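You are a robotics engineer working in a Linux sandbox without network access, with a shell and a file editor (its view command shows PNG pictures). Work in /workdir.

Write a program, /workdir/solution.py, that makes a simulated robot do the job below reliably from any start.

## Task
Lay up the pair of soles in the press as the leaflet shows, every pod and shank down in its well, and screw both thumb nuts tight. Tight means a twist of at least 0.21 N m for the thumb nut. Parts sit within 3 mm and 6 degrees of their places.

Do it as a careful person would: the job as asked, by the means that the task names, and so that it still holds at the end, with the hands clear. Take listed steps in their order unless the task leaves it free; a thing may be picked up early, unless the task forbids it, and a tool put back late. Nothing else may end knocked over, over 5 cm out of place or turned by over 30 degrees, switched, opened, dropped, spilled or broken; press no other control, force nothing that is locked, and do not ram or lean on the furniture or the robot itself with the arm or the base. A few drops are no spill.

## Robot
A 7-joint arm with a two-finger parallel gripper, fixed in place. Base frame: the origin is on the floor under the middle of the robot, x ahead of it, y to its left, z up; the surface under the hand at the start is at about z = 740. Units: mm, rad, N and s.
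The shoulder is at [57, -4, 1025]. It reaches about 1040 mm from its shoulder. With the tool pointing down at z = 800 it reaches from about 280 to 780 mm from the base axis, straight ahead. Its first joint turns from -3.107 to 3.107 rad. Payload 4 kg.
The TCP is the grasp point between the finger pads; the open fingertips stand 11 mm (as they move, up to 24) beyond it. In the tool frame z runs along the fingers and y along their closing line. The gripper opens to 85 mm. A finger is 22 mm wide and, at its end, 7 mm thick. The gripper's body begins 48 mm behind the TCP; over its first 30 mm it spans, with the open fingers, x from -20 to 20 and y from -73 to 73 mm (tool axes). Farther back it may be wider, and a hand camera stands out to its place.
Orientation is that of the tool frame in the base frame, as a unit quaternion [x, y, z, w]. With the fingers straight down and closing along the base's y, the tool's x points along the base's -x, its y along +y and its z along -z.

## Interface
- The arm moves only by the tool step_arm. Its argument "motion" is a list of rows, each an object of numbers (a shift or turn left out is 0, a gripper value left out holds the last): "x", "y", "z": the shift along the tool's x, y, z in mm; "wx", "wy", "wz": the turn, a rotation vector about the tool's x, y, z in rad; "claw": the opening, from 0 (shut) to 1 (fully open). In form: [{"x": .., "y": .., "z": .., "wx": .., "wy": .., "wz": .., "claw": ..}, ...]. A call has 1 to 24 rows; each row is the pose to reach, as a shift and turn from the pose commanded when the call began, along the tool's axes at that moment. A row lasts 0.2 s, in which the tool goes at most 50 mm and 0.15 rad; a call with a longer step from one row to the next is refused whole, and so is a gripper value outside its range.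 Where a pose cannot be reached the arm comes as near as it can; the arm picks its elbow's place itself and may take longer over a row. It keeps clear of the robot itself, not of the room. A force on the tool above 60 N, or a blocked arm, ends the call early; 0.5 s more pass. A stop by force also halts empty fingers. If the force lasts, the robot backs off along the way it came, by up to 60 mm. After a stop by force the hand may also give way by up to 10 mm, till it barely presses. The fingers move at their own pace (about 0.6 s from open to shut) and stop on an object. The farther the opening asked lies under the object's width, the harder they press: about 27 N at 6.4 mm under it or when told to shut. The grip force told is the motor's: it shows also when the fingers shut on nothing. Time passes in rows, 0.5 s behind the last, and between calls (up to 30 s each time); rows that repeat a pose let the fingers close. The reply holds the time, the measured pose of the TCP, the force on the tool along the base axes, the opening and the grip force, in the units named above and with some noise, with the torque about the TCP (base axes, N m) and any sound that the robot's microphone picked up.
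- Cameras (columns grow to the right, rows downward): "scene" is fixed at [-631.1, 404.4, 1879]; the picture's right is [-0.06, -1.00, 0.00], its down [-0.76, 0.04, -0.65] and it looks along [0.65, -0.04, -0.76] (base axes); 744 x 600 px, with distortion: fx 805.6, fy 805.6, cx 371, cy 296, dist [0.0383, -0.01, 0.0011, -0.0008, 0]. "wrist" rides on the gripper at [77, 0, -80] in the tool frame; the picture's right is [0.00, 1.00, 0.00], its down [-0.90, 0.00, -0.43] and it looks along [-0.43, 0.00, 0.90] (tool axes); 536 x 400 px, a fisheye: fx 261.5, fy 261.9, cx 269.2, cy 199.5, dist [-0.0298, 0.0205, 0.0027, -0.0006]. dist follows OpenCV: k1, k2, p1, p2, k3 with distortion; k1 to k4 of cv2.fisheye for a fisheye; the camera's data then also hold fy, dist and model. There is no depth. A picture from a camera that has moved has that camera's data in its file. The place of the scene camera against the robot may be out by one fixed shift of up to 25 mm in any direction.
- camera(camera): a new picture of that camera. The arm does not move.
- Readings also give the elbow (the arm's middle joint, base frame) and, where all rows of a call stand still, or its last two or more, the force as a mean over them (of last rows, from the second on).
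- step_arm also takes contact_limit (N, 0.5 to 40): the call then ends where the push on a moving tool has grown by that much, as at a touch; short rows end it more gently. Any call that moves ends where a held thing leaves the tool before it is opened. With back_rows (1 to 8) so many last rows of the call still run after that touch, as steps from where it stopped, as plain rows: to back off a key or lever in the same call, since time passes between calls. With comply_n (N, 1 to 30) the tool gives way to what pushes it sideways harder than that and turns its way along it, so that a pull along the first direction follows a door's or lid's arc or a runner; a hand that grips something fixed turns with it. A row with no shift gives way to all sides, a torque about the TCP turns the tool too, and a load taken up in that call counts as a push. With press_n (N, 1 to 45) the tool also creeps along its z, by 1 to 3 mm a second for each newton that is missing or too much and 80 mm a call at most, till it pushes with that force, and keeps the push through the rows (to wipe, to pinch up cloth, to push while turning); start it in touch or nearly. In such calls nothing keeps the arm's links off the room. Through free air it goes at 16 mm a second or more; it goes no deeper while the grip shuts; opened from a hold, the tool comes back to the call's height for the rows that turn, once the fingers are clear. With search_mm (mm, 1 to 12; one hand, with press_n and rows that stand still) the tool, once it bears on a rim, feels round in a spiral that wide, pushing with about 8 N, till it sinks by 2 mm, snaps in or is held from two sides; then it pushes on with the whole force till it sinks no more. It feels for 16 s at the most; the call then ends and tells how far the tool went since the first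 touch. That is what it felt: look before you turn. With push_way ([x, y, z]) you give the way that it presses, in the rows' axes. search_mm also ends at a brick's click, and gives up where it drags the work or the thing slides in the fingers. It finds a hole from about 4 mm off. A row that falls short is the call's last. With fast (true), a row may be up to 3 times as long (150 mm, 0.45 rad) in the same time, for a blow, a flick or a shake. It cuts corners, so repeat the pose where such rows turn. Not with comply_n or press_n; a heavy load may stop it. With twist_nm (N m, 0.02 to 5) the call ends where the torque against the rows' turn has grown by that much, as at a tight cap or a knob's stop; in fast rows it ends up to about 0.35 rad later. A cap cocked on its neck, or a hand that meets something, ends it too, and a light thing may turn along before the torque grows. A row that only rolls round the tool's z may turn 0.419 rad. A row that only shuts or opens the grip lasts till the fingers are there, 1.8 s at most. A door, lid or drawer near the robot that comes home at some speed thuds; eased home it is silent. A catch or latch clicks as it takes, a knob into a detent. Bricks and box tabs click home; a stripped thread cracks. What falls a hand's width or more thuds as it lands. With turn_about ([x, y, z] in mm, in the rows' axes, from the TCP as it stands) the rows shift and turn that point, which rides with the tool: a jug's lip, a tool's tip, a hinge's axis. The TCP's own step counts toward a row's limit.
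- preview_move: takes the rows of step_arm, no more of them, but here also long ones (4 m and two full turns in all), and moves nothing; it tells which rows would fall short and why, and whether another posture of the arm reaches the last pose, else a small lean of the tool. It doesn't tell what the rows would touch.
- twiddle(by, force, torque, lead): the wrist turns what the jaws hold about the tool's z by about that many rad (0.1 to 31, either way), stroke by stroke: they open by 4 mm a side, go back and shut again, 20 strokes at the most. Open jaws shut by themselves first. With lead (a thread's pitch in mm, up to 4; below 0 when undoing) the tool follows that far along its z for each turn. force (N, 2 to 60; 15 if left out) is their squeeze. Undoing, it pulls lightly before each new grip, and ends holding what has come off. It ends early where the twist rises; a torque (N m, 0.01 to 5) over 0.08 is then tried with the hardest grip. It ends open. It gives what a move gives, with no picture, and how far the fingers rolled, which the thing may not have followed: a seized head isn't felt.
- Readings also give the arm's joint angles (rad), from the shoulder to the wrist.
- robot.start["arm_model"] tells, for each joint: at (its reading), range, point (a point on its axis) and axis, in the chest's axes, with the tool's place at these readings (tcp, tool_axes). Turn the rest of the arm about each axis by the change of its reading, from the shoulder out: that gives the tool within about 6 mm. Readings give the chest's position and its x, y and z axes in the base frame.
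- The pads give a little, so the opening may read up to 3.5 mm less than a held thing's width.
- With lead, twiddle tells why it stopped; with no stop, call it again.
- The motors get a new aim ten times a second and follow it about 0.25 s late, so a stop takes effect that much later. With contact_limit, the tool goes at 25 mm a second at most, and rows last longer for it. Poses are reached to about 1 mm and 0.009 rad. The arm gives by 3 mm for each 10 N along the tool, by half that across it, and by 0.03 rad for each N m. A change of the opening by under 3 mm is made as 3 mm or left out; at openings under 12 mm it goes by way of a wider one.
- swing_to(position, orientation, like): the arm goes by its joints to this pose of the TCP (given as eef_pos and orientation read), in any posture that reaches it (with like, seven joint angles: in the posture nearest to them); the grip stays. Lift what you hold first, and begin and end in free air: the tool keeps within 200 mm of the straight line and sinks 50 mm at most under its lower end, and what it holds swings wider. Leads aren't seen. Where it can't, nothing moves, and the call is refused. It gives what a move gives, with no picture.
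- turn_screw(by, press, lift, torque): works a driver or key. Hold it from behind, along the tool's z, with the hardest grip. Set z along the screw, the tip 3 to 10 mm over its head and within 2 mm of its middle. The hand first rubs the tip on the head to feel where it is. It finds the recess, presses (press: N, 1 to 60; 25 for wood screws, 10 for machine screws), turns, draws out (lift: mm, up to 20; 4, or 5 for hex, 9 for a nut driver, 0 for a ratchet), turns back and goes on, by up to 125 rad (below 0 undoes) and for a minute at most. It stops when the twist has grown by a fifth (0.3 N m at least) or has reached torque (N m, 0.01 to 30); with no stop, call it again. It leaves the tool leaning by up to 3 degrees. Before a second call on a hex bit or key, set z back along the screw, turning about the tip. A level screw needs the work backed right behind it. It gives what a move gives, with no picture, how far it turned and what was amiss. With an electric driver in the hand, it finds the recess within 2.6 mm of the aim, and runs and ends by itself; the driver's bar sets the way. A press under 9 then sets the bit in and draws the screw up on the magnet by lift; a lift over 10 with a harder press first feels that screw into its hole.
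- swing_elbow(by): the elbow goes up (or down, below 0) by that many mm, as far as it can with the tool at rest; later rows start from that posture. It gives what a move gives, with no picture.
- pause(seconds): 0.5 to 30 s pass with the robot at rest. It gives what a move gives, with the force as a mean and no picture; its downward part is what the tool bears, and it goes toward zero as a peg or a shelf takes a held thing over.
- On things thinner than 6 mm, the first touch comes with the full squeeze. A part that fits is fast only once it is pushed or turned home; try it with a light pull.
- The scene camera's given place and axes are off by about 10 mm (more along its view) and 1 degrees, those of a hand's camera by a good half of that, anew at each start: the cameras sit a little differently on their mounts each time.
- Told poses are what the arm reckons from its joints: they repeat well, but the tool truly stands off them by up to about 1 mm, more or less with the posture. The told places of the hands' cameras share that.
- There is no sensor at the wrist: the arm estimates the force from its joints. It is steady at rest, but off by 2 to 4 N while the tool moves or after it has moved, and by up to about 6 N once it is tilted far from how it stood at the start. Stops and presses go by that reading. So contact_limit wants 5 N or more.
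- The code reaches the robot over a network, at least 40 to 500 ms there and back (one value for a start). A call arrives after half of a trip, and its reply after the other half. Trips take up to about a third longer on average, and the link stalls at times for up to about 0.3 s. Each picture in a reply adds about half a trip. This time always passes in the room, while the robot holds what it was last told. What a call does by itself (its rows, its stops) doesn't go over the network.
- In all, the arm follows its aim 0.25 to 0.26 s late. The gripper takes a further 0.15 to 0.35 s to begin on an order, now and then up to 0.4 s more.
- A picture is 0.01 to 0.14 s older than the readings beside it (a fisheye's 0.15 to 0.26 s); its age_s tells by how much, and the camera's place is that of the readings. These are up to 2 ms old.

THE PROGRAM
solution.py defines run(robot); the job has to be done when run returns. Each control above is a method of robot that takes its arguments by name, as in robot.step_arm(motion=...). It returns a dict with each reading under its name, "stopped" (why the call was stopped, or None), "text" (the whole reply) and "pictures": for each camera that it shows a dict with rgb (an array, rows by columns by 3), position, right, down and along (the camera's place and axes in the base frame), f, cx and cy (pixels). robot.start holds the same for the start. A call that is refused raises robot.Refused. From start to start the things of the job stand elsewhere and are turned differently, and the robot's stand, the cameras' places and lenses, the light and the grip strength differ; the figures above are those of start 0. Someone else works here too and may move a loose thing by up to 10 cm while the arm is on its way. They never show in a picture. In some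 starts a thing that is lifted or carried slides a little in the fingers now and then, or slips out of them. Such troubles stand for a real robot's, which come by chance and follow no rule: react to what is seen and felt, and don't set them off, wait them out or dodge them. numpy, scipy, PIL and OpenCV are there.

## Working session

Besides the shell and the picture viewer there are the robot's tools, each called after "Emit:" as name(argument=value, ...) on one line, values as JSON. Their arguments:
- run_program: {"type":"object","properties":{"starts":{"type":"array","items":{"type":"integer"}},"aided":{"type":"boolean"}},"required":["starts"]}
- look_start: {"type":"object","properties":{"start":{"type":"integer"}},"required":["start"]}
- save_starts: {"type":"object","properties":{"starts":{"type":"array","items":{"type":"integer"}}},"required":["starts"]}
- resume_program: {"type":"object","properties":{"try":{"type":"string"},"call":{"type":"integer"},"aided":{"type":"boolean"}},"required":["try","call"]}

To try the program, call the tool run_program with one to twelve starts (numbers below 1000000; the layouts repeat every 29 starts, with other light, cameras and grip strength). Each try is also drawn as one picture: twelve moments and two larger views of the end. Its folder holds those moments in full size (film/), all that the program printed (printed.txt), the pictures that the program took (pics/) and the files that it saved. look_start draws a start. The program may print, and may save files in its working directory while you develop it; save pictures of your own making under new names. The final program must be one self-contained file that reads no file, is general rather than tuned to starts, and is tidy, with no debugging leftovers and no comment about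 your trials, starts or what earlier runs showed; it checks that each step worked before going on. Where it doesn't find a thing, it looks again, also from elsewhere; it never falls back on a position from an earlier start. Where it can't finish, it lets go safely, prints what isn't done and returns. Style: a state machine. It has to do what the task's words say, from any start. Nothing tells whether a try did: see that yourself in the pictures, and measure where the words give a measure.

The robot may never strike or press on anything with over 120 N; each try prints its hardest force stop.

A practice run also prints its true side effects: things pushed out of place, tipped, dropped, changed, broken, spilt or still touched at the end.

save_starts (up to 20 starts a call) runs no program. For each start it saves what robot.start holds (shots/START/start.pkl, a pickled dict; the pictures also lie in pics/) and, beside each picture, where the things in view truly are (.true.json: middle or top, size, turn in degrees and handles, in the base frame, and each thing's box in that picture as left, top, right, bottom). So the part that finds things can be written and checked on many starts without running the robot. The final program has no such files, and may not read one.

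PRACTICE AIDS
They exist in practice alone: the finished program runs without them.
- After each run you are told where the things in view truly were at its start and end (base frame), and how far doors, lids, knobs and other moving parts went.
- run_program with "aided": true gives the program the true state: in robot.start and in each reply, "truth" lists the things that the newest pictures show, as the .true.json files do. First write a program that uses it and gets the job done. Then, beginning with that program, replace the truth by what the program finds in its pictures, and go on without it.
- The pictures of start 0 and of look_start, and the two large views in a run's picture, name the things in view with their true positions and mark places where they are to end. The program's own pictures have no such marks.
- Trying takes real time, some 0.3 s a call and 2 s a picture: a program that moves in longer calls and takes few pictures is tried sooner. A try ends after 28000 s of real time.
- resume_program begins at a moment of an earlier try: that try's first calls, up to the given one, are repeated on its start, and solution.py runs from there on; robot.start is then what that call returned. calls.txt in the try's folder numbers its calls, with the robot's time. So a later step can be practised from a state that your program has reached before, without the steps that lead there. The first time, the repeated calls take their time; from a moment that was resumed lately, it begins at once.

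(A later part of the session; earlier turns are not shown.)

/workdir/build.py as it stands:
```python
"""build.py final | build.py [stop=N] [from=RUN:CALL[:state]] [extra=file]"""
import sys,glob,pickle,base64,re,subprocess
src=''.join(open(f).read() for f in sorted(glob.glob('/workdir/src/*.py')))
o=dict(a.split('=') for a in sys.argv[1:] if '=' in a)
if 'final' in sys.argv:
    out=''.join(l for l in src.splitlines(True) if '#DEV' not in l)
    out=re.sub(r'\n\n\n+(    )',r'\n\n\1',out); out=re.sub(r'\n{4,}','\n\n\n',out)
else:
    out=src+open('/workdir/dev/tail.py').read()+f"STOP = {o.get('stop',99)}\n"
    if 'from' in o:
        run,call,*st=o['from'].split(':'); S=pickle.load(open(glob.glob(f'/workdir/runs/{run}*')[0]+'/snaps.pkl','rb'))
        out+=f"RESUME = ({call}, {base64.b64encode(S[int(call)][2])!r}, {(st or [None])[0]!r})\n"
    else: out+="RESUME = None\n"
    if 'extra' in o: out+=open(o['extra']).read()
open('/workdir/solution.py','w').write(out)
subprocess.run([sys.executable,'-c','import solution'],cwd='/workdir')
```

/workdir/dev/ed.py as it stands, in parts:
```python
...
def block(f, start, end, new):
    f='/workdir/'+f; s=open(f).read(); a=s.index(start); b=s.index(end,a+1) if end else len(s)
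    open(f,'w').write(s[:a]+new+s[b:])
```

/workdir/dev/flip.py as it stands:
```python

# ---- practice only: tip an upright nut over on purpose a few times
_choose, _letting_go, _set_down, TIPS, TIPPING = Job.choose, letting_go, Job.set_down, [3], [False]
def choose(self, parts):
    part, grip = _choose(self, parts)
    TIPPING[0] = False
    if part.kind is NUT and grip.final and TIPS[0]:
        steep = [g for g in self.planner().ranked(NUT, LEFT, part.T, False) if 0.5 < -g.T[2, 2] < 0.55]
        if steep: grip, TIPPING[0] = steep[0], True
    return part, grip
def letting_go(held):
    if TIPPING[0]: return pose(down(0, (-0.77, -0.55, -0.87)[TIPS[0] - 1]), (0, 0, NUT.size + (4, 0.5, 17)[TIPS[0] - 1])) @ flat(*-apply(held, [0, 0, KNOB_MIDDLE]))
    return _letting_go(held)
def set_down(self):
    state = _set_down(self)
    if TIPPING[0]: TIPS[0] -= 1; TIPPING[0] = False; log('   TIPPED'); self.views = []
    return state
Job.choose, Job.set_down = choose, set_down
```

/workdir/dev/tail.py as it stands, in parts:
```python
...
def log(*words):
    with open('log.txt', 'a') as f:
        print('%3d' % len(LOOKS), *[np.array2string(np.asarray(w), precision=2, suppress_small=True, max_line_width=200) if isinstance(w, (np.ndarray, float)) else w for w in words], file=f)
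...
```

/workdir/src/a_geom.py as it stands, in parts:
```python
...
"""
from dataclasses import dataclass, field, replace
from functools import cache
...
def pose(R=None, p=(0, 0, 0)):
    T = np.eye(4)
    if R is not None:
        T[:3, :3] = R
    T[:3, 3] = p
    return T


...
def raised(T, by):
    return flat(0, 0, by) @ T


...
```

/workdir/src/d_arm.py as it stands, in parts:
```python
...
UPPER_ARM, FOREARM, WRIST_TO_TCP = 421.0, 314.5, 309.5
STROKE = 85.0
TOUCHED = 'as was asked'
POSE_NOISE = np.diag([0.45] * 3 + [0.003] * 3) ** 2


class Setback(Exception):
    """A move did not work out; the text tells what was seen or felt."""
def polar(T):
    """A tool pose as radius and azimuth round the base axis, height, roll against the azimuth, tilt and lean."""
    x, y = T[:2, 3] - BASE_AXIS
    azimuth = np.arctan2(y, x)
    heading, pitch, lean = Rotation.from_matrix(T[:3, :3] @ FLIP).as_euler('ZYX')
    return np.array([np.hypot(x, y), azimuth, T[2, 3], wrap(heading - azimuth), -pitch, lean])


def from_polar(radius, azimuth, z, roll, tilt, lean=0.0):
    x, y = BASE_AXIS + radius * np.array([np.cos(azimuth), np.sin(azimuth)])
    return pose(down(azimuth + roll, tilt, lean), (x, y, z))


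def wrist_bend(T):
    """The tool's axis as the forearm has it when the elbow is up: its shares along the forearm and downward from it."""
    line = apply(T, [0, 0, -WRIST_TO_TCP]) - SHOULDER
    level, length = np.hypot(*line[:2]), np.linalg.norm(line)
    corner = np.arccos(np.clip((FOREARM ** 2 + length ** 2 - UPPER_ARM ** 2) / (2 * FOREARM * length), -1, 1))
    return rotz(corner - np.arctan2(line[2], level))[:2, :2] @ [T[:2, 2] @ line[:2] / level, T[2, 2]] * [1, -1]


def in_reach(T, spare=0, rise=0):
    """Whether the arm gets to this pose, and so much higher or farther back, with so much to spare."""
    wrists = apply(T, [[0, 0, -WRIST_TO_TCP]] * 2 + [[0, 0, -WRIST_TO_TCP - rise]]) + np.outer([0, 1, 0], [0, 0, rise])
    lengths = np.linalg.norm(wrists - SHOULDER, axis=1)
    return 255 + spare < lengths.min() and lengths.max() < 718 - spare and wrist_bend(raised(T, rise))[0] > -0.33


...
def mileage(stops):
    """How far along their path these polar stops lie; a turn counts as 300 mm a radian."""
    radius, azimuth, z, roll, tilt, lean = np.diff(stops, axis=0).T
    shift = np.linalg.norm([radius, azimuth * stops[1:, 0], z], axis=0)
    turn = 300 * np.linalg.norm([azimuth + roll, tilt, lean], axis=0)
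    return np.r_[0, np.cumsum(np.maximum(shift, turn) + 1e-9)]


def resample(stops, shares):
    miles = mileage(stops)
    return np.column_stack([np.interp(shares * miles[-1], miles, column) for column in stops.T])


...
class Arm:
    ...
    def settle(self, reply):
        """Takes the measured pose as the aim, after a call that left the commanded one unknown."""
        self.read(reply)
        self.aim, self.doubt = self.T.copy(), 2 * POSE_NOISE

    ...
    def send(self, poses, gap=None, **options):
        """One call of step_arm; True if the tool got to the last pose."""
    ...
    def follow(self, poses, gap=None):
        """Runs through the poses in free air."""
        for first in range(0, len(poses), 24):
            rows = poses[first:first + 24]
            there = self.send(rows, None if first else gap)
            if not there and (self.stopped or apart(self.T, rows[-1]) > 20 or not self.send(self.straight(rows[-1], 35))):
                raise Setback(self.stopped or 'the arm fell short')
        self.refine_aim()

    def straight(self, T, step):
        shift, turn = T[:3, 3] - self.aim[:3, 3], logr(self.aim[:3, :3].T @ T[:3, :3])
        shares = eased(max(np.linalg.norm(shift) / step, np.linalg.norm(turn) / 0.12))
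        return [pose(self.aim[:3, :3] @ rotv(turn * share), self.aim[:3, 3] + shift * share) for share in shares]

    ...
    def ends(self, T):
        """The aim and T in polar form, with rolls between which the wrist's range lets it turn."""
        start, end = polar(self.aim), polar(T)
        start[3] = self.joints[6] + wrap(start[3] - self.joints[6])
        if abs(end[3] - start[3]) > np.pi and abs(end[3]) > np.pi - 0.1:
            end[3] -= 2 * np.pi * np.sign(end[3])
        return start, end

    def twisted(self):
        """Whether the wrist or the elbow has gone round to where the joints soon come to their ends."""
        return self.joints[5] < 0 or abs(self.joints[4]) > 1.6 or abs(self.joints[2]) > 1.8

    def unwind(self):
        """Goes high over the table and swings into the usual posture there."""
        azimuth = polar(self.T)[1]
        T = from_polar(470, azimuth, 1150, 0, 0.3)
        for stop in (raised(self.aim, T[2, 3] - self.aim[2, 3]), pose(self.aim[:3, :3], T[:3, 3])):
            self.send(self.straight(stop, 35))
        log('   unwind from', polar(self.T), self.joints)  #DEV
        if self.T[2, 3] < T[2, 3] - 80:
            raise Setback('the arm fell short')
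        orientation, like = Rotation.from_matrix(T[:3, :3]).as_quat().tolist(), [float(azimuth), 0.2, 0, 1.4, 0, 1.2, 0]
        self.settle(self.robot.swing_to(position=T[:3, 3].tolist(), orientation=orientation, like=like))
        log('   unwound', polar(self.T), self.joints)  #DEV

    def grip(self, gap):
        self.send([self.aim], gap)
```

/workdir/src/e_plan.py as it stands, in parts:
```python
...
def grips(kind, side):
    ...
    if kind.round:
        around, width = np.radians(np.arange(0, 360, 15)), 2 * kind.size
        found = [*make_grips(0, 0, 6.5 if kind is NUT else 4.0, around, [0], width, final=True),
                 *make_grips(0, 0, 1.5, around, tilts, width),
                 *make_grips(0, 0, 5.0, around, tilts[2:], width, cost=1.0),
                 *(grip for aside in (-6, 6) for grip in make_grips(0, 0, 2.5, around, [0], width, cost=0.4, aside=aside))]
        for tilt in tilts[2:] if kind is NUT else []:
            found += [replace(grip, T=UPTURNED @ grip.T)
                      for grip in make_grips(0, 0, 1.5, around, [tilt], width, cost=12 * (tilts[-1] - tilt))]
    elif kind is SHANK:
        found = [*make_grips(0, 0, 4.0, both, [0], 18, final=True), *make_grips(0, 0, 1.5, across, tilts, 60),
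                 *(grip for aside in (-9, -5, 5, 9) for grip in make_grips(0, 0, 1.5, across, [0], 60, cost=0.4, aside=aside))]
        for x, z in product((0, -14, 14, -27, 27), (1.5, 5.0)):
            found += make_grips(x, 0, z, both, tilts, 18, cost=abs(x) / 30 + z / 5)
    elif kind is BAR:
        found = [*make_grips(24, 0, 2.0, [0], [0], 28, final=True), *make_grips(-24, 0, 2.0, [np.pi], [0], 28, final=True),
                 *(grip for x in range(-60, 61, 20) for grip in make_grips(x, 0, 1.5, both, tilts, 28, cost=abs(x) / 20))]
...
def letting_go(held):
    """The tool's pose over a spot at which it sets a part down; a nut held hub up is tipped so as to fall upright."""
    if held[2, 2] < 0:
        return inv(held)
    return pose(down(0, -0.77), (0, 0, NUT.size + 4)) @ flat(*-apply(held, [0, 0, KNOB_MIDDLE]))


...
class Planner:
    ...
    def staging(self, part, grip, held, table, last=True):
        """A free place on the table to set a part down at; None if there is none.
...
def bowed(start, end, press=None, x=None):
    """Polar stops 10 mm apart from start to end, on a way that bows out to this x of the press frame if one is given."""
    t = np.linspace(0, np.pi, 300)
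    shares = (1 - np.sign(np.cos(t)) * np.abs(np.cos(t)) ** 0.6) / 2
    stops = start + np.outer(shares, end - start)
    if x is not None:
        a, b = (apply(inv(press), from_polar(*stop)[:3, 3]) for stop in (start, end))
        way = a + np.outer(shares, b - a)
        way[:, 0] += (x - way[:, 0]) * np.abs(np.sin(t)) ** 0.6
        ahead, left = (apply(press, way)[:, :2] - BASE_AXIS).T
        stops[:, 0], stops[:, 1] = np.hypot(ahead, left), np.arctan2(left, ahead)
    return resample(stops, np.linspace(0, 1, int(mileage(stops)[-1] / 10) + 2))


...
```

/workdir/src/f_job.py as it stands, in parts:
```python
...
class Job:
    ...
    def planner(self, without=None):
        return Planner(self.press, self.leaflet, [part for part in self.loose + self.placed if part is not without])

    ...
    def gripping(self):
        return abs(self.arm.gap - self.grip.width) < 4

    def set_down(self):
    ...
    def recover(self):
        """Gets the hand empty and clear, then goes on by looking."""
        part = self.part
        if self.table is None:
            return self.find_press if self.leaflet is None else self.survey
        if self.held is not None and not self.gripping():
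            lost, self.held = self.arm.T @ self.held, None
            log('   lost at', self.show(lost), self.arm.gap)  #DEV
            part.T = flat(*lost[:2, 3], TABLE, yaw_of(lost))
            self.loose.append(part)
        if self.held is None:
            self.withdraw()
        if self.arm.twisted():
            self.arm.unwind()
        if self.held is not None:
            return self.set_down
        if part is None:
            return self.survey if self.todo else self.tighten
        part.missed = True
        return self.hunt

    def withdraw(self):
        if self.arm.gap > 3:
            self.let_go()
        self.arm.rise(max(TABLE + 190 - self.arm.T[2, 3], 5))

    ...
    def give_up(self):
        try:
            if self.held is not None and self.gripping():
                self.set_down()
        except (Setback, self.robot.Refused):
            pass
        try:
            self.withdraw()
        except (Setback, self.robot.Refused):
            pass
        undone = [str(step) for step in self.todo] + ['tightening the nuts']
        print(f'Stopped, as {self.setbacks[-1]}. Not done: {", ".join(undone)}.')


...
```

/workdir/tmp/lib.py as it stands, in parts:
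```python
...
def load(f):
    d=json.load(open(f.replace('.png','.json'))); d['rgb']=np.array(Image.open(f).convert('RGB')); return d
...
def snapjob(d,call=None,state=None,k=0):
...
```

```bash
cd /workdir && cut -c1-200 runs/032_start2/log.txt | head -70; cat tmp/lib.py; cat dev/tail.py
```

```text
  1    missed thumb nut [ -12.5 -149.9  -12.     0.     0.   -17.9]
  1    new thumb nut [   2.6 -231.2  -12.     0.     0.   -44.8] 1. 1
  1 == thumb nut (right) [   2.6 -231.2  -12.     0.     0.   -44.8] r 613.18
  3    hub up [  -0.9 -227.6    3.   180.     0.   -44.8]
  3    stage with [-0.12  1.01  0.  ] 29.7 True
  3 == thumb nut (right) [  -0.9 -227.6    3.   180.     0.   -44.8] r 608.52
  4    confirm [   1.1 -229.8    4.5 -177.5    1.   -44.8] ([1.0, -229.8, 4.5, -177.5, 1.0, -44.8], 1.0)
  5    shut 30. 43.9 moved [ 0.27 -0.02  0.  ] 0.82 0.92 [-0.52 -1.33] J [-1.05 -0.34]
  5    set down at [ -19.8 -211.7  -12.     0.     0.   -89.6]
  6    in hand [ 0.16 -0.15 -0.01] [ 0.   -0.02 -0.  ] 0.82 0.64
  6 == thumb nut (right) [ -19.8 -211.7  -12.     0.     0.   -89.6] r 585.
  7    missed thumb nut [ -19.8 -211.7  -12.     0.     0.   -89.6]
  7 !! setback in seek the part is not to be seen
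  8    missed thumb nut [ -19.8 -211.7  -12.     0.     0.   -89.6]
  9    missed thumb nut [ -19.8 -211.7  -12.     0.     0.   -89.6]
 10    missed thumb nut [ -19.8 -211.7  -12.     0.     0.   -89.6]
 10    astray at ([-21.6, -217.4, 2.7, -82.1, -57.0, -4.5], 0.87) ([-21.7, -217.4, 2.8, -84.8, -33.4, -0.7], 0.86)
 10    stage with [-1.15 -0.63 -0.06] 29.7 True
 10 == thumb nut (right) [ -21.6 -217.4    2.7  -82.1  -57.    -4.5] r 585.46
 10    off by [-58.18   1.65  -3.96  -0.41   0.27  -0.76] .0]
out of reach, approached as far as the arm can: row 15 (row 15: joint 6 at its end (1 is at the shoulder); short by 6.0 mm and 0.087 rad)
joints allow a turn about the tool's z of: [2.793, -3.316]
chest position: [-0.1, 0.1, 1024.8]
chest axes: [[1.0, 0.0, 0.0], [0.0, 1.0, 0.0], [0.0, 0.0, 1.0]]
 10 !! setback in seek the arm fell short
 13    astray at ([-23.6, -218.2, 3.2, -95.9, -57.1, 7.5], 0.91) ([-23.6, -218.2, 3.2, -95.9, -57.1, 7.5], 0.91)
 13    stage with [-1.14 -0.5  -0.05] 29.7 True
 13 == thumb nut (right) [ -23.6 -218.2    3.2  -95.9  -57.1    7.5] r 583.96
 14    confirm [ -24.4 -218.3    3.8  -95.7  -57.1    7.4] ([-24.7, -218.4, 4.0, -95.7, -57.1, 7.4], 0.98)
 15    shut 28.8 34.9 moved [-0.42  0.58  0.  ] 0.78 0.88 [-0.63 -2.15] J [ 1.47 -0.9 ]
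 15    set down at [ -90.3 -282.7  -12.     0.     0.    90.5]
 16    in hand [-0.1   0.15 -0.  ] [-0. -0. -0.] 0.78 0.61
 16 == thumb nut (right) [ -90.3 -282.7  -12.     0.     0.    90.5] r 554.28
 16    off by [ 2.   -0.57  5.8   0.1  -0.11 -0.08] .0]
out of reach, approached as far as the arm can: row 23 (row 23: joint 4 at its end (1 is at the shoulder); short by 3.0 mm and 0.087 rad)
joints allow a turn about the tool's z of: [5.411, -2.443]
chest position: [-0.1, 0.1, 1024.8]
chest axes: [[1.0, 0.0, 0.0], [0.0, 1.0, 0.0], [0.0, 0.0, 1.0]]
 16    off by [ 2.   -0.41  5.61  0.11 -0.11 -0.08] 29.1]
out of reach, approached as far as the arm can: row 2 (row 2: joint 4 at its end (1 is at the shoulder); short by 2.0 mm and 0.052 rad)
joints allow a turn about the tool's z of: [5.411, -2.443]
chest position: [-0.1, 0.1, 1024.8]
chest axes: [[1.0, 0.0, 0.0], [0.0, 1.0, 0.0], [0.0, 0.0, 1.0]]
 16 !! setback in seek the arm fell short
 17    missed thumb nut [ -90.3 -282.7  -12.     0.     0.    90.5]
 17    new thumb nut [ -91.2 -259.5  -12.     0.     0.   -44.8] 1. 1
 19    astray at ([-91.3, -259.5, -12.0, 0.0, 0.0, -40.5], 0.99) ([-91.3, -259.5, -12.0, 0.0, 0.0, -55.6], 0.99)
 19 == thumb nut (right) [ -91.3 -259.5  -12.     0.     0.   -40.5] r 541.54
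 19    off by [25.32 -3.45  9.2   0.11 -0.13 -0.08] 9.9]
out of reach, approached as far as the arm can: row 13 (row 13: joint 4 at its end (1 is at the shoulder); short by 8.0 mm and 0.052 rad)
joints allow a turn about the tool's z of: [5.411, -1.92]
chest position: [-0.1, 0.1, 1024.8]
chest axes: [[1.0, 0.0, 0.0], [0.0, 1.0, 0.0], [0.0, 0.0, 1.0]]
 19 !! setback in seek the arm fell short
 21    off by [ 0.41 -0.62  0.   -0.    0.    0.34] .1]
out of reach, approached as far as the arm can: row 21 (row 21: joint 6, 7 at its end (1 is at the shoulder); short by 1.0 mm and 0.087 rad)
joints allow a turn about the tool's z of: [6.283, 0.0]
chest position: [-0.1, 0.1, 1024.8]
chest axes: [[1.0, 0.0, 0.0], [0.0, 1.0, 0.0], [0.0, 0.0, 1.0]]
 21    off by [ 0.79 -2.1   0.7  -0.   -0.    0.34] 10.1]
out of reach, approached as far as the arm can: row 2 (row 2: joint 6, 7 at its end (1 is at the shoulder); short by 2.0 mm and 0.087 rad)
joints allow a turn about the tool's z of: [6.283, 0.0]
chest position: [-0.1, 0.1, 1024.8]
chest axes: [[1.0, 0.0, 0.0], [0.0, 1.0, 0.0], [0.0, 0.0, 1.0]]
 21 !! setback in hunt the arm fell short
 23    off by [ 0.26 -0.64  0.2  -0.    0.    0.89] .0]
out of reach, approached as far as the arm can: row 16 (row 16: joint 6, 7 at its end (1 is at the shoulder); short by 1.0 mm and 0.052 rad)
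joints allow a turn about the tool's z of: [6.109, 0.0]
chest position: [-0.1, 0.1, 1024.8]
chest axes: [[1.0, 0.0, 0.0], [0.0, 1.0, 0.0], [0.0, 0.0, 1.0]]
import sys,json,glob,os,pickle,time
import numpy as np
from PIL import Image
np.set_printoptions(precision=3,suppress=True,linewidth=200)
for _f in sorted(glob.glob('/workdir/src/*.py')): exec(compile(open(_f).read(),_f,'exec'))
def load(f):
    d=json.load(open(f.replace('.png','.json'))); d['rgb']=np.array(Image.open(f).convert('RGB')); return d
_a=np.radians(25.46); MT=pose(np.array([[0,1,0],[-np.cos(_a),0,-np.sin(_a)],[-np.sin(_a),0,np.cos(_a)]]).T,[77,0,-80])
def mkview(f,mount=MT,gap=85,white=None):
    d=load(f); return View(d,camera_pose(d)@inv(MT),mount,gap,table_colour(d) if white is None else white)
def save(ims,cols,f='/workdir/tmp/a.png'):
    h=max(i.shape[0] for i in ims); w=max(i.shape[1] for i in ims); rows=(len(ims)+cols-1)//cols
    W=np.zeros((h*rows,w*cols,3),np.uint8)
    for k,i in enumerate(ims): W[(k//cols)*h:(k//cols)*h+i.shape[0],(k%cols)*w:(k%cols)*w+i.shape[1]]=i
    Image.fromarray(W).save(f)
def draw(v,items,scale=2,box=None,mask=True):
    im=np.clip(255*(v.rgb/255)**0.7,0,255).astype(np.uint8)
    if mask: im[v.clear==0]=im[v.clear==0]*0.7+np.array([40,0,40])
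    im=cv2.resize(im,None,fx=scale,fy=scale,interpolation=cv2.INTER_CUBIC)
    for shape,T in items:
        e=trace(v,shape,T,2); u=v.pixels(apply(T,e.points))
        for p,o,s,d in zip(u,e.found,e.seen,e.off):
            if s: cv2.circle(im,tuple(((p+0.5)*scale-0.5).round().astype(int)),1,(0,255,255) if o and abs(d)<1 else (255,0,255),-1)
    if box is not None: im=im[int(box[1]*scale):int(box[3]*scale),int(box[0]*scale):int(box[2]*scale)]
    return im
def ortho(v,Tf,xr,yr,z,res):
    X,Y=np.meshgrid(np.arange(xr[0],xr[1],res),np.arange(yr[1],yr[0],-res))
    return np.clip(255*(np.maximum(sample(v.rgb,v.pixels(apply(Tf,np.stack([X,Y,np.full_like(X,z)],-1))),cv2.INTER_CUBIC),0)/255)**.7,0,255).astype(np.uint8)
def crop(v,P,half,n=300,gam=0.6):
    c=apply(inv(v.T),P); z=c/np.linalg.norm(c); up=v.T[:3,:3].T@[0,0,1.]
    x=np.cross(z,up); x/=np.linalg.norm(x); y=np.cross(z,x)
    a,b=np.meshgrid(np.linspace(-half,half,n),np.linspace(-half,half,n))
    im=sample(v.rgb,v.lens.project(c+a[...,None]*x+b[...,None]*y),cv2.INTER_CUBIC)
    return np.clip(255*(np.maximum(im,0)/255.)**gam,0,255).astype(np.uint8)
def truth(n):
    out={}
    for f in sorted(glob.glob(f'/workdir/shots/{n%29}/pics/*.true.json')):
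        for t in json.load(open(f))['things']: out[(t['name'],round(t['centre'][0]),round(t['centre'][1]))]=t
    return list(out.values())
def xyy(T): return np.r_[T[:3,3],np.degrees(yaw_of(T))].round(1)
def runviews(d):
    c=np.load(d+'/calib.npz'); vs=[]
    for f in sorted(glob.glob(d+'/pics/*wrist.png'))[1:]:
        p=load(f); v=View(p,camera_pose(p)@inv(c['told']),c['mount'],85,c['white']); v.f=f; vs.append(v)
    return c,vs
KINDS_=[OUTSOLE,MIDSOLE,BOARD,SHANK,HEEL_POD,BALL_POD,SMALL_POD,BAR,NUT]
def pic(d,n):
    """picture number n (as logged) of a run"""
    c=np.load(d+'/calib.npz'); L=pickle.load(open(d+'/looks.pkl','rb'))
    p=load(sorted(glob.glob(d+'/pics/*wrist.png'))[n])
    return View(p,camera_pose(p)@inv(c['told']),c['mount'],L[n-1][0],c['white'])
def pic(d,n):
    c=np.load(d+'/calib.npz'); L=pickle.load(open(d+'/looks.pkl','rb'))
    p=load(sorted(glob.glob(d+'/pics/*wrist.png'))[-len(L):][n-1])
    return View(p,camera_pose(p)@inv(c['told']),c['mount'],L[n-1][0],c['white'])
import io
def log(*a): print(*a)
def snapjob(d,call=None,state=None,k=0):
    S=pickle.load(open(d+'/snaps.pkl','rb'))
    if call is None: call=[c for c,v in S.items() if v[0]==state][k]
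    job=Job.__new__(Job)
    class U(pickle.Unpickler):
        def persistent_load(s,k):
            if k[0]=='M': return getattr(job,k[1:])
            return None if k=='robot' else globals()[k[1:]] if k[0]=='C' else next(x for x in STOCK if x.name==k[1:])
    dd,name=U(io.BytesIO(S[call][2])).load(); job.__dict__.update(dd); return job
def pic(d,n):
    c=np.load(d+'/calib.npz'); fs=sorted(glob.glob(d+'/pics/*wrist.png'),key=lambda f:int(os.path.basename(f).split('_')[0]))
    if os.path.exists(d+'/looks.pkl'):
        L=pickle.load(open(d+'/looks.pkl','rb')); gap=L[n-1][0]
        f=fs[n] if int(os.path.basename(fs[0]).split('_')[0])==0 and len(fs)>len(L) else fs[-len(L):][n-1]
    else: gap=85; f=fs[n]
    p=load(f)
    return View(p,camera_pose(p)@inv(c['told']),c['mount'],gap,c['white'])
def rebuild(d,ns,table_at=12):
    c=np.load(d+'/calib.npz'); job=Job.__new__(Job)
    job.press,job.leaflet,job.table=c['press'],c['leaflet'],None
    job.todo=leaflet_steps(); job.loose,job.placed,job.setbacks=[],[],[]; job.part=None
    for n in ns:
        job.note(pic(d,n))
        if n==table_at: job.table=Table(np.vstack([apply(job.press, at_height(PLATE_OUTLINE[0], 0)),*(apply(p.T, body_points(p.kind, p.side)) for p in job.loose)]))
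    return job
def plan_map(job,extra=(),s=0.8):
    W=np.full((int(1100*s),int(1700*s),3),255,np.uint8)
    def px(P): P=np.asarray(P,float); return np.c_[(1000-P[:,1])*s,(1000-P[:,0])*s].round().astype(np.int32)
    for r in (330,500,650,720): cv2.polylines(W,[px(circle(60,0,r,90)[0])],True,(220,220,220),1)
    cv2.polylines(W,[px(job.table.hull[:,0])],True,(0,160,0),1)
    cv2.polylines(W,[px(apply(job.press,at_height(PLATE_OUTLINE[0],0)))],True,(0,0,0),1)
    cv2.polylines(W,[px(apply(job.leaflet,at_height(rectangle(75,0,150,430,2,2,0)[0],0)))],True,(0,0,0),1)
    for p in job.loose+job.placed: cv2.polylines(W,[px(apply(p.T,at_height(p.kind.outline[0]*[1,p.side],0)))],True,(255,0,0) if p.missed else (0,0,255),1)
    for k,sd,T in extra: cv2.polylines(W,[px(apply(T,at_height(k.outline[0]*[1,sd],0)))],True,(255,0,255),1)
    return W


# ---- development harness
import pickle, io, base64
LOOKS, SNAPS, CALLS = [], {}, [0]
def log(*words):
    with open('log.txt', 'a') as f:
        print('%3d' % len(LOOKS), *[np.array2string(np.asarray(w), precision=2, suppress_small=True, max_line_width=200) if isinstance(w, (np.ndarray, float)) else w for w in words], file=f)
class _Counted:
    def __init__(s, robot): s._r = robot; s.start = robot.start; s.Refused = robot.Refused
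    def __getattr__(s, name):
        f = getattr(s._r, name)
        def call(**kw):
            CALLS[0] += 1
            return f(**kw)
        return call
class _P(pickle.Pickler):
    def persistent_id(s, o):
        if isinstance(o, Kind): return 'K' + o.name
        if isinstance(o, _Counted): return 'robot'
        if isinstance(o, type) and globals().get(o.__name__) is o: return 'C' + o.__name__
        if getattr(o, '__self__', None).__class__ is Job: return 'M' + o.__name__
import time
BEGAN = time.time()
def snapshot(job, state):
    if time.time() - BEGAN > 7500:
        raise RuntimeError('real time is up')
    f = io.BytesIO(); _P(f).dump(({**job.__dict__, 'views': []}, state.__name__))
    pickle.dump(LOOKS, open('looks.pkl', 'wb'))
    SNAPS.setdefault(CALLS[0], (state.__name__, str(job.todo[0]) if job.todo else '', f.getvalue()))
def run(robot):
    robot = _Counted(robot)
    try:
        if RESUME is None:
            return Job(robot).work()
        job = Job.__new__(Job)
        class _U(pickle.Unpickler):
            def persistent_load(s, k):
                if k[0] == 'M': return getattr(job, k[1:])
                return robot if k == 'robot' else globals()[k[1:]] if k[0] == 'C' else next(x for x in STOCK if x.name == k[1:])
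        CALLS[0] = RESUME[0]
        d, name = _U(io.BytesIO(base64.b64decode(RESUME[1]))).load()
        job.__dict__.update(FRESH); job.__dict__.update(d)
        np.savez('calib.npz', mount=job.mount, told=job.told_mount, press=job.press, white=job.white)
        job.work(getattr(job, RESUME[2] or name))
    finally:
        pickle.dump(LOOKS, open('looks.pkl', 'wb')); pickle.dump(SNAPS, open('snaps.pkl', 'wb'))
FRESH = {}
```

```bash
cd /workdir && cat > tmp/t60.py <<'E'
from lib import *
job=snapjob('/workdir/runs/034_start2',state='set_down',k=1)
a=polar(job.arm.aim)
spot=job.planner().staging(job.part,job.grip,job.held,job.table)
s,e=job.arm.ends(raised(spot,25)@letting_go(job.held))
for st in bowed(s,e)[::6]: print(st, wrist_bend(from_polar(*st)), wrist_bend(raised(from_polar(*st),60)))
for k in (2,3,4):
    job=snapjob('/workdir/runs/034_start2',state='set_down',k=k); print(polar(job.arm.T),job.arm.joints,wrist_bend(job.arm.T))
E
cd tmp && python t60.py
```

```text
[580.778   0.369 769.404  -1.425  -0.573   0.001] [0.327 0.804] [0.24  0.834]
[583.137   0.366 771.182  -1.224  -0.586   0.001] [0.15  0.875] [0.061 0.886]
[585.497   0.363 772.959  -1.023  -0.6     0.001] [-0.043  0.912] [-0.134  0.903]
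[587.856   0.359 774.736  -0.821  -0.613   0.001] [-0.265  0.901] [-0.359  0.868]
[590.216   0.356 776.514  -0.62   -0.627   0.001] [-0.523  0.808] [-0.586  0.764]
[592.575   0.353 778.291  -0.419  -0.64    0.001] [-0.568  0.801] [-0.629  0.754]
[594.935   0.35  780.068  -0.218  -0.654   0.001] [-0.6    0.793] [-0.659  0.745]
[597.294   0.346 781.846  -0.016  -0.667   0.001] [-0.619  0.786] [-0.676  0.736]
[599.654   0.343 783.623   0.185  -0.68    0.001] [-0.622  0.778] [-0.679  0.729]
[602.013   0.34  785.4     0.386  -0.694   0.001] [-0.611  0.77 ] [-0.668  0.722]
[604.373   0.336 787.178   0.587  -0.707   0.   ] [-0.584  0.762] [-0.641  0.715]
[606.732   0.333 788.955   0.789  -0.721   0.   ] [-0.542  0.754] [-0.599  0.709]
[609.092   0.33  790.732   0.99   -0.734   0.   ] [-0.484  0.745] [-0.542  0.704]
[611.451   0.327 792.51    1.191  -0.748   0.   ] [-0.204  0.818] [-0.283  0.794]
[613.811   0.323 794.287   1.392  -0.761   0.   ] [0.018 0.793] [-0.058  0.791]Traceback (most recent call last):
  File "/workdir/tmp/t60.py", line 8, in <module>
    job=snapjob('/workdir/runs/034_start2',state='set_down',k=k); print(polar(job.arm.T),job.arm.joints,wrist_bend(job.arm.T))
  File "/workdir/tmp/lib.py", line 60, in snapjob
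    if call is None: call=[c for c,v in S.items() if v[0]==state][k]
                          ~~~~~~~~~~~~~~~~~~~~~~~~~~~~~~~~~~~~~~~^^^
IndexError: list index out of range
```

```bash
cd /workdir && python - <<'E'
from dev.ed import *
sub('src/d_arm.py',
"""    return 255 + spare < lengths.min() and lengths.max() < 718 - spare and wrist_bend(raised(T, rise))[0] > -0.33
""",
"""    return 255 + spare < lengths.min() and lengths.max() < 718 - spare and wrist_bend(raised(T, rise))[0] > FULL_BEND


def unbent(stop):
    \"\"\"A polar stop with only as much of its tilt and lean as the wrist allows.\"\"\"
    stops = (stop * [1, 1, 1, 1, share, share] for share in np.linspace(1, 0, 21))
    return next((stop for stop in stops if wrist_bend(from_polar(*stop))[0] > FULL_BEND), stop)
""",
"STROKE = 85.0\n", "FULL_BEND = -0.33\nSTROKE = 85.0\n")
sub('src/e_plan.py',
"""    return resample(stops, np.linspace(0, 1, int(mileage(stops)[-1] / 10) + 2))
""",
"""    stops = resample(stops, np.linspace(0, 1, int(mileage(stops)[-1] / 10) + 2))
    return np.array([unbent(stop) for stop in stops])
""",
"cost=12 * (tilts[-1] - tilt))]", "cost=6 + 12 * (tilts[-1] - tilt))]")
sub('src/f_job.py',
"        if self.arm.twisted():\n            self.arm.unwind()",
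"        if self.arm.twisted() or self.setbacks[-2:] == [FELL_SHORT] * 2:\n            self.arm.unwind()")
sub('src/d_arm.py', "TOUCHED = 'as was asked'\n", "TOUCHED = 'as was asked'\nFELL_SHORT = 'the arm fell short'\n",
"raise Setback(self.stopped or 'the arm fell short')", "raise Setback(self.stopped or FELL_SHORT)",
"raise Setback('the arm fell short')", "raise Setback(FELL_SHORT)")
E
grep -n "fell short\|FELL_SHORT" src/*.py; python build.py from=030_start2:447 extra=dev/flip.py
```

```text
src/d_arm.py:9:FELL_SHORT = 'the arm fell short'
src/d_arm.py:143:                raise Setback(self.stopped or FELL_SHORT)
src/d_arm.py:202:            raise Setback(FELL_SHORT)
src/f_job.py:468:        if self.arm.twisted() or self.setbacks[-2:] == [FELL_SHORT] * 2:
```

Emit:
resume_program(try="030_start2", call=447, aided=true)

```text
start 2: the program ran to its end; ended at 1251 s after 97 calls; force stops 0; side effects: none; picture: runs/035_start2/film.png
truly, at the start (base frame, mm): left outsole middle [325.0, 533.0, 744.0], turned -43.0 degrees; left midsole middle [727.0, 184.0, 748.0], turned -45.0 degrees; left press board middle [136.0, 748.0, 752.0], turned 112.0 degrees; yellow heel pod middle [160.0, 422.0, 745.0], turned -75.0 degrees; red ball pod middle [101.0, 461.0, 745.0], turned -56.0 degrees; green small pod middle [23.0, 542.0, 745.0], turned 157.0 degrees; green small pod middle [41.0, 599.0, 745.0], turned -3.0 degrees; white arch shank middle [114.0, 538.0, 745.0], turned 136.0 degrees; right outsole middle [616.0, 247.0, 744.0], turned -47.0 degrees; right midsole middle [237.0, 637.0, 748.0], turned 127.0 degrees; right press board middle [880.0, 126.0, 752.0], turned 100.0 degrees; yellow heel pod middle [500.0, 91.0, 745.0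], turned -79.0 degrees; red ball pod middle [757.0, -82.0, 745.0], turned 104.0 degrees; green small pod middle [492.0, 171.0, 745.0], turned -12.0 degrees; green small pod middle [610.0, -56.0, 745.0], turned 58.0 degrees; white arch shank middle [534.0, 42.0, 745.0], turned -53.0 degrees
truly, at the end (base frame, mm): left outsole middle [428.0, 428.0, 756.0], turned -45.0 degrees; left midsole middle [427.0, 428.0, 768.0], turned -45.0 degrees; left press board middle [427.0, 428.0, 789.0], turned -45.0 degrees; right outsole middle [505.0, 350.0, 756.0], turned -45.0 degrees; right midsole middle [505.0, 350.0, 768.0], turned -45.0 degrees; right press board middle [504.0, 350.0, 789.0], turned -45.0 degrees; red clamp bar middle [460.0, 382.0, 807.0], turned -45.0 degrees; thumb nut middle [376.0, 467.0, 820.0], turned 97.0 degrees; thumb nut middle [559.0, 109.0, 747.0], turned -92.0 degrees
Stopped, as it found no way there; nothing moved. Not done: thumb nut (right), tightening the nuts.
```

```bash
cd /workdir && cut -c1-220 runs/035_start2/log.txt | head -120; tail -30 runs/035_start2/calls.txt | cut -c1-200
```

```text
  1    missed thumb nut [ -12.5 -149.9  -12.     0.     0.   -17.9]
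  1    new thumb nut [   2.6 -231.3  -12.     0.     0.   -44.8] 1. 1
  1 == thumb nut (right) [   2.6 -231.3  -12.     0.     0.   -44.8] r 613.12
  3    hub up [   0.8 -233.7    3.   180.     0.   -44.8]
  3    stage with [1.22 1.01 0.  ] 29.7 True
  3 == thumb nut (right) [   0.8 -233.7    3.   180.     0.   -44.8] r 612.42
  4    confirm [   1.5 -232.4    5.9 -174.5   -0.2  -44.8] ([1.7, -232.4, 6.0, -174.5, -0.2, -44.8], 1.0)
  5    shut 28.8 35.1 moved [-0.25  0.99  0.  ] 0.79 0.88 [-0.47 -2.16] J [0.81 1.82]
  5    set down at [ -19.8 -211.7  -12.     0.     0.  -104.8]
  6    in hand [1.22 0.03 0.03] [0.   0.05 0.  ] 0.79 0.68
  6 == thumb nut (right) [ -19.8 -211.7  -12.     0.     0.  -104.8] r 585.
  7    missed thumb nut [ -19.8 -211.7  -12.     0.     0.  -104.8]
  7 !! setback in seek the part is not to be seen
  8    missed thumb nut [ -19.8 -211.7  -12.     0.     0.  -104.8]
  9    missed thumb nut [ -19.8 -211.7  -12.     0.     0.  -104.8]
 10    missed thumb nut [ -19.8 -211.7  -12.     0.     0.  -104.8]
 10    astray at ([-14.8, -219.9, 2.2, -88.4, -29.9, -16.0], 0.87) ([-14.8, -219.9, 2.3, -88.4, -30.0, -16.0], 0.87)
 10    stage with [-1.43 -0.58 -0.  ] 29.7 True
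 10 == thumb nut (right) [ -14.8 -219.9    2.2  -88.4  -29.9  -16. ] r 592.76
 11    confirm [ -15.2 -219.7    2.6  -88.6  -29.9  -16. ] ([-15.3, -219.7, 2.6, -88.6, -29.9, -16.0], 0.94)
 12    shut 28.8 35. moved [0.22 0.31 0.  ] 0.79 0.97 [ 0.24 -2.39] J [ 1.34 -0.83]
 12    set down at [ -19.6 -282.4  -12.     0.     0.    62.3]
 13    in hand [-0.06  0.07  0.01] [-0.    0.01  0.  ] 0.78 0.82
 13 == thumb nut (right) [ -19.6 -282.4  -12.     0.     0.    62.3] r 615.41
 15    confirm [ -19.6 -282.4  -12.     0.     0.    62.3] None
 15 !! setback in pick the part is not under the hand
 16    missed thumb nut [ -19.6 -282.4  -12.     0.     0.    62.3]
 17    missed thumb nut [ -19.6 -282.4  -12.     0.     0.    62.3]
 18    astray at ([-16.8, -277.0, 1.8, 85.8, 27.2, -29.9], 0.99) ([-16.8, -277.0, 1.8, 85.8, 27.3, -29.9], 0.99)
 18    stage with [-1.51 -0.49  0.05] 29.7 True
 18 == thumb nut (right) [ -16.8 -277.     1.8   85.8   27.2  -29.9] r 615.28
 19    confirm [ -17.7 -276.5    2.5   85.6   27.2  -30.3] ([-18.0, -276.3, 2.3, 85.6, 27.2, -30.3], 0.92)
 20    shut 29.1 34.7 moved [ 0.3  -0.72  0.  ] 0.76 0.84 [-0.13 -0.59] J [ 1.21 -0.86]
 20    set down at [  -1.8 -300.1  -12.     0.     0.  -110.9]
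 21    in hand [0.05 0.26 0.01] [-0.01  0.17  0.  ] 0.76 0.81
 21 == thumb nut (right) [  -1.8 -300.1  -12.     0.     0.  -110.9] r 639.41
 23    confirm [  -0.7 -296.5  -12.     0.     0.  -104.8] ([-1.5, -297.6, -12.0, 0.0, 0.0, -104.8], 0.92)
 24    shut 29.6 43.9 moved [ 0.92 -0.56  0.  ] 0.79 0.74 [ 0.48 -0.28] J [-1.73 -0.72]
 24    set down at [  -1.8 -300.1  -12.     0.     0.  -119.9]
 24    off by [11.48  2.58 12.96 -0.56  0.66 -1.03] 1059.9]
out of reach, approached as far as the arm can: row 4 (row 4: joint 7 at its end (1 is at the shoulder); short by 2.0 mm and 0.122 rad)
joints allow a turn about the tool's z of: [0.0, -6.109]
chest position: [-0.1, 0.1, 1024.8]
chest axes: [[1.0, 0.0, 0.0], [0.0, 1.0, 0.0], [0.0, 0.0, 1.0]]
 24    off by [10.45  2.89 14.64 -0.56  0.65 -1.03] 1058.1]
out of reach, approached as far as the arm can: row 2 (row 2: joint 7 at its end (1 is at the shoulder); short by 2.0 mm and 0.122 rad)
joints allow a turn about the tool's z of: [0.0, -6.109]
chest position: [-0.1, 0.1, 1024.8]
chest axes: [[1.0, 0.0, 0.0], [0.0, 1.0, 0.0], [0.0, 0.0, 1.0]]
 24 !! setback in set_down the arm fell short
 24    off by [ 42.26   0.37 334.45  -0.     0.    -0.01] 085.9]
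out of reach, approached as far as the arm can: row 2 (row 2: joint 7 at its end (1 is at the shoulder); short by 12.0 mm and 0.017 rad)
joints allow a turn about the tool's z of: [0.0, -6.109]
chest position: [-0.1, 0.1, 1024.8]
chest axes: [[1.0, 0.0, 0.0], [0.0, 1.0, 0.0], [0.0, 0.0, 1.0]]
 24    unwind from [ 467.78    0.26 1148.1    -0.42   -0.13    0.01] [ 0.75  0.67  1.34  0.94  2.44 -2.05 -3.06]
 24 !! setback in recover it found no way there; nothing moved
 24    unwind from [ 468.7     0.25 1147.8    -0.42   -0.13    0.01] [ 0.75  0.68  1.34  0.93  2.44 -2.05 -3.06]
 24 !! setback in recover it found no way there; nothing moved
 24    unwind from [ 468.7     0.25 1147.9    -0.42   -0.13    0.01] [ 0.75  0.68  1.34  0.93  2.44 -2.05 -3.06]
 24 !! setback in recover it found no way there; nothing moved
 24    unwind from [ 468.7     0.25 1147.9    -0.42   -0.13    0.01] [ 0.75  0.68  1.34  0.93  2.44 -2.05 -3.06]
 24 !! setback in recover it found no way there; nothing moved
 24    unwind from [ 468.7     0.25 1147.9    -0.42   -0.13    0.01] [ 0.75  0.68  1.34  0.93  2.44 -2.05 -3.06]
 24 !! setback in recover it found no way there; nothing moved
 24    set down at [  -1.8 -300.1  -12.     0.     0.  -119.9]
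 24    off by [-263.53  170.82 -216.73   -0.55    0.66   -1.03] 9.1]
out of reach, approached as far as the arm can: row 1 (row 1: joint 6, 7 at its end (1 is at the shoulder); short by 9.0 mm and 0.035 rad)
joints allow a turn about the tool's z of: [0.0, -6.283]
chest position: [-0.1, 0.1, 1024.8]
chest axes: [[1.0, 0.0, 0.0], [0.0, 1.0, 0.0], [0.0, 0.0, 1.0]]
510 1193.2 s camera
511 1199.2 s step_arm
512 1199.3 s camera
513 1202.1 s step_arm
514 1203.8 s step_arm
515 1205.6 s step_arm
516 1212.0 s step_arm
517 1212.8 s step_arm
518 1213.0 s camera
519 1215.3 s step_arm
520 1215.6 s camera
521 1217.8 s step_arm
522 1219.8 s step_arm
523 1220.0 s camera
524 1226.2 s step_arm
525 1227.9 s step_arm
526 1229.0 s step_arm
527 1230.1 s step_arm
528 1233.7 s step_arm
529 1235.3 s step_arm
530 1236.9 s step_arm
531 1238.5 s step_arm
532 1240.1 s step_arm
533 1241.7 s step_arm
534 1243.2 s step_arm
535 1244.8 s step_arm
536 1246.2 s step_arm
537 1247.6 s step_arm
538 1248.8 s step_arm
539 1250.7 s step_arm
```

```bash
cd /workdir && python - <<'E'
from dev.ed import *
block('src/d_arm.py', "    def unwind(self):", "    def grip(self, gap):", '''    def unwind(self):
        """Goes high over the table and swings into the usual posture there, with the wrist straighter if need be."""
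        azimuth = polar(self.T)[1]
        high = from_polar(470, azimuth, 1150, 0, 0)[:3, 3]
        for stop in (raised(self.aim, high[2] - self.aim[2, 3]), pose(self.aim[:3, :3], high)):
            self.send(self.straight(stop, 35))
        log('   unwind from', polar(self.T), self.joints)  #DEV
        for radius, z, tilt in ((470, 1150, 0.3), (620, 1200, 0.8), (750, 1300, 1.3)) if self.T[2, 3] > 1070 else ():
            T = from_polar(radius, azimuth, z, 0, tilt)
            orientation, like = Rotation.from_matrix(T[:3, :3]).as_quat(), [float(azimuth), 0.2, 0, 1.4, 0, 1.2, 0]
            with suppress(self.robot.Refused):
                self.settle(self.robot.swing_to(position=T[:3, 3].tolist(), orientation=orientation.tolist(), like=like))
                log('   unwound', polar(self.T), self.joints)  #DEV
                return
        raise Setback(FELL_SHORT)

''')
sub('src/a_geom.py', "from dataclasses import", "from contextlib import suppress\nfrom dataclasses import")
sub('src/f_job.py', """        try:
            if self.held is not None and self.gripping():
                self.set_down()
        except (Setback, self.robot.Refused):
            pass
        try:
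            self.withdraw()
        except (Setback, self.robot.Refused):
            pass
""", """        with suppress(Setback, self.robot.Refused):
            if self.held is not None and self.gripping():
                self.set_down()
        with suppress(Setback, self.robot.Refused):
            self.withdraw()
""")
E
sed -n '/def unwind/,$p' src/d_arm.py; python snaps.py 035_start2 | tail -8
```

```text
    def unwind(self):
        """Goes high over the table and swings into the usual posture there, with the wrist straighter if need be."""
        azimuth = polar(self.T)[1]
        high = from_polar(470, azimuth, 1150, 0, 0)[:3, 3]
        for stop in (raised(self.aim, high[2] - self.aim[2, 3]), pose(self.aim[:3, :3], high)):
            self.send(self.straight(stop, 35))
        log('   unwind from', polar(self.T), self.joints)  #DEV
        for radius, z, tilt in ((470, 1150, 0.3), (620, 1200, 0.8), (750, 1300, 1.3)) if self.T[2, 3] > 1070 else ():
            T = from_polar(radius, azimuth, z, 0, tilt)
            orientation, like = Rotation.from_matrix(T[:3, :3]).as_quat(), [float(azimuth), 0.2, 0, 1.4, 0, 1.2, 0]
            with suppress(self.robot.Refused):
                self.settle(self.robot.swing_to(position=T[:3, 3].tolist(), orientation=orientation.tolist(), like=like))
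                log('   unwound', polar(self.T), self.joints)  #DEV
                return
        raise Setback(FELL_SHORT)

    def grip(self, gap):
        self.send([self.aim], gap)


447 hunt thumb nut (right); 449 seek thumb nut (right); 451 pick thumb nut (right); 453 seek thumb nut (right); 454 pick thumb nut (right); 459 set_down thumb nut (right); 465 seek thumb nut (right); 468 recover thumb nut (right); 470 hunt thumb nut (right); 477 seek thumb nut (right); 479 pick thumb nut (right); 484 set_down thumb nut (right); 490 seek thumb nut (right); 492 pick thumb nut (right); 494 recover thumb nut (right); 496 hunt thumb nut (right); 503 seek thumb nut (right); 505 pick thumb nut (right); 510 set_down thumb nut (right); 515 seek thumb nut (right); 518 pick thumb nut (right); 523 set_down thumb nut (right); 526 recover thumb nut (right); 529 recover thumb nut (right); 532 recover thumb nut (right); 535 recover thumb nut (right); 538 recover thumb nut (right); 541 give_up thumb nut (right)
```

```bash
cd /workdir && python build.py from=035_start2:526
```

```text
(no output)
```

Emit:
resume_program(try="035_start2", call=526, aided=true)

```text
start 2: the program ran to its end; ended at 1254 s after 28 calls; force stops 0; side effects: none; picture: runs/036_start2/film.png
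truly, at the start (base frame, mm): left outsole middle [325.0, 533.0, 744.0], turned -43.0 degrees; left midsole middle [727.0, 184.0, 748.0], turned -45.0 degrees; left press board middle [136.0, 748.0, 752.0], turned 112.0 degrees; yellow heel pod middle [160.0, 422.0, 745.0], turned -75.0 degrees; red ball pod middle [101.0, 461.0, 745.0], turned -56.0 degrees; green small pod middle [23.0, 542.0, 745.0], turned 157.0 degrees; green small pod middle [41.0, 599.0, 745.0], turned -3.0 degrees; white arch shank middle [114.0, 538.0, 745.0], turned 136.0 degrees; right outsole middle [616.0, 247.0, 744.0], turned -47.0 degrees; right midsole middle [237.0, 637.0, 748.0], turned 127.0 degrees; right press board middle [880.0, 126.0, 752.0], turned 100.0 degrees; yellow heel pod middle [500.0, 91.0, 745.0], turned -79.0 degrees; red ball pod middle [757.0, -82.0, 745.0], turned 104.0 degrees; green small pod middle [492.0, 171.0, 745.0], turned -12.0 degrees; green small pod middle [610.0, -56.0, 745.0], turned 58.0 degrees; white arch shank middle [534.0, 42.0, 745.0], turned -53.0 degrees
truly, at the end (base frame, mm): left outsole middle [428.0, 428.0, 756.0], turned -45.0 degrees; left midsole middle [427.0, 428.0, 768.0], turned -45.0 degrees; left press board middle [427.0, 428.0, 789.0], turned -45.0 degrees; right outsole middle [505.0, 350.0, 756.0], turned -45.0 degrees; right midsole middle [505.0, 350.0, 768.0], turned -45.0 degrees; right press board middle [504.0, 350.0, 789.0], turned -45.0 degrees; red clamp bar middle [460.0, 382.0, 807.0], turned -45.0 degrees; thumb nut middle [376.0, 467.0, 820.0], turned 97.0 degrees; thumb nut middle [409.0, 235.0, 747.0], turned -81.0 degrees
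Stopped, as the arm fell short. Not done: thumb nut (right), tightening the nuts.
```

```bash
cd /workdir && cut -c1-220 runs/036_start2/log.txt | head -60
```

```text
  0    off by [ 42.27   0.28 334.65  -0.     0.    -0.01] 086.1]
out of reach, approached as far as the arm can: row 2 (row 2: joint 7 at its end (1 is at the shoulder); short by 12.0 mm and 0.017 rad)
joints allow a turn about the tool's z of: [0.0, -6.109]
chest position: [-0.1, 0.1, 1024.8]
chest axes: [[1.0, 0.0, 0.0], [0.0, 1.0, 0.0], [0.0, 0.0, 1.0]]
  0    unwind from [ 468.09    0.25 1148.5    -0.42   -0.12    0.01] [ 0.76  0.67  1.35  0.94  2.44 -2.05 -3.06]
  0 !! setback in recover the arm fell short
  0    unwind from [ 467.7     0.25 1148.1    -0.42   -0.12    0.01] [ 0.76  0.67  1.35  0.94  2.44 -2.05 -3.06]
  0 !! setback in recover the arm fell short
  0    unwind from [ 467.7     0.25 1148.1    -0.42   -0.12    0.01] [ 0.76  0.67  1.35  0.94  2.44 -2.05 -3.06]
  0 !! setback in recover the arm fell short
  0    unwind from [ 467.7     0.25 1148.1    -0.42   -0.12    0.01] [ 0.76  0.67  1.35  0.94  2.44 -2.05 -3.06]
  0 !! setback in recover the arm fell short
  0    unwind from [ 467.7     0.25 1148.1    -0.42   -0.12    0.01] [ 0.76  0.67  1.35  0.94  2.44 -2.05 -3.06]
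  0 !! setback in recover the arm fell short
  0    set down at [  -1.8 -300.1  -12.     0.     0.  -104.8]
  0    off by [ 168.82   95.12 -113.94    0.33   -0.64   -0.4 ] 063.1]
out of reach, approached as far as the arm can: row 9 (row 9: joint 7 at its end (1 is at the shoulder); short by 26.0 mm and 0.105 rad)
joints allow a turn about the tool's z of: [0.0, -6.109]
chest position: [-0.1, 0.1, 1024.8]
chest axes: [[1.0, 0.0, 0.0], [0.0, 1.0, 0.0], [0.0, 0.0, 1.0]]
```

```bash
cd /workdir && python - <<'E'
import pickle
s=pickle.load(open('shots/0/start.pkl','rb'))
print(s.keys()); print(s['arm_model'])
print(s['chest position'], s['chest axes'])
E
```

```text
dict_keys(['stopped', 'text', 'clock', 'eef_pos', 'orientation', 'contact_force', 'torque', 'finger_gap', 'gripper_force', 'joint angles', 'elbow', 'chest position', 'chest axes', 'pictures', 'arm_model'])
{'at': [-0.62081, 0.49375, -1.26851, 1.43152, 0.46967, 1.55212, 2.5227], 'range': [[-3.05433, 3.05433], [-2.19911, 2.19911], [-3.05433, 3.05433], [0.03491, 2.53073], [-3.05433, 3.05433], [-2.04204, 2.04204], [-3.05433, 3.05433]], 'point': [[60.0, 0.0, -128.4], [56.9, -4.4, 0.0], [134.3, -67.6, 185.3], [212.1, -120.9, 373.4], [378.7, 4.6, 372.6], [464.9, 66.1, 370.8], [464.9, 66.3, 203.3]], 'axis': [[0.0, 0.0, 1.0], [0.5818, 0.8134, 0.0], [-0.3855, 0.2757, -0.8806], [-0.5105, 0.7312, 0.4524], [-0.8147, -0.5796, 0.0174], [-0.5797, 0.8148, -0.0002], [-0.0011, -0.0006, 1.0]], 'slides': [False, False, False, False, False, False, False], 'tcp': [465.1, 66.4, 61.3], 'tool_axes': [[-1.0, 0.0005, -0.0011], [0.0005, 1.0, 0.0006], [0.0011, 0.0006, -1.0]]}
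[0.1, 0.0, 1024.8] [[1.0, 0.0, 0.0], [0.0, 1.0, 0.0], [0.0, 0.0, 1.0]]
```

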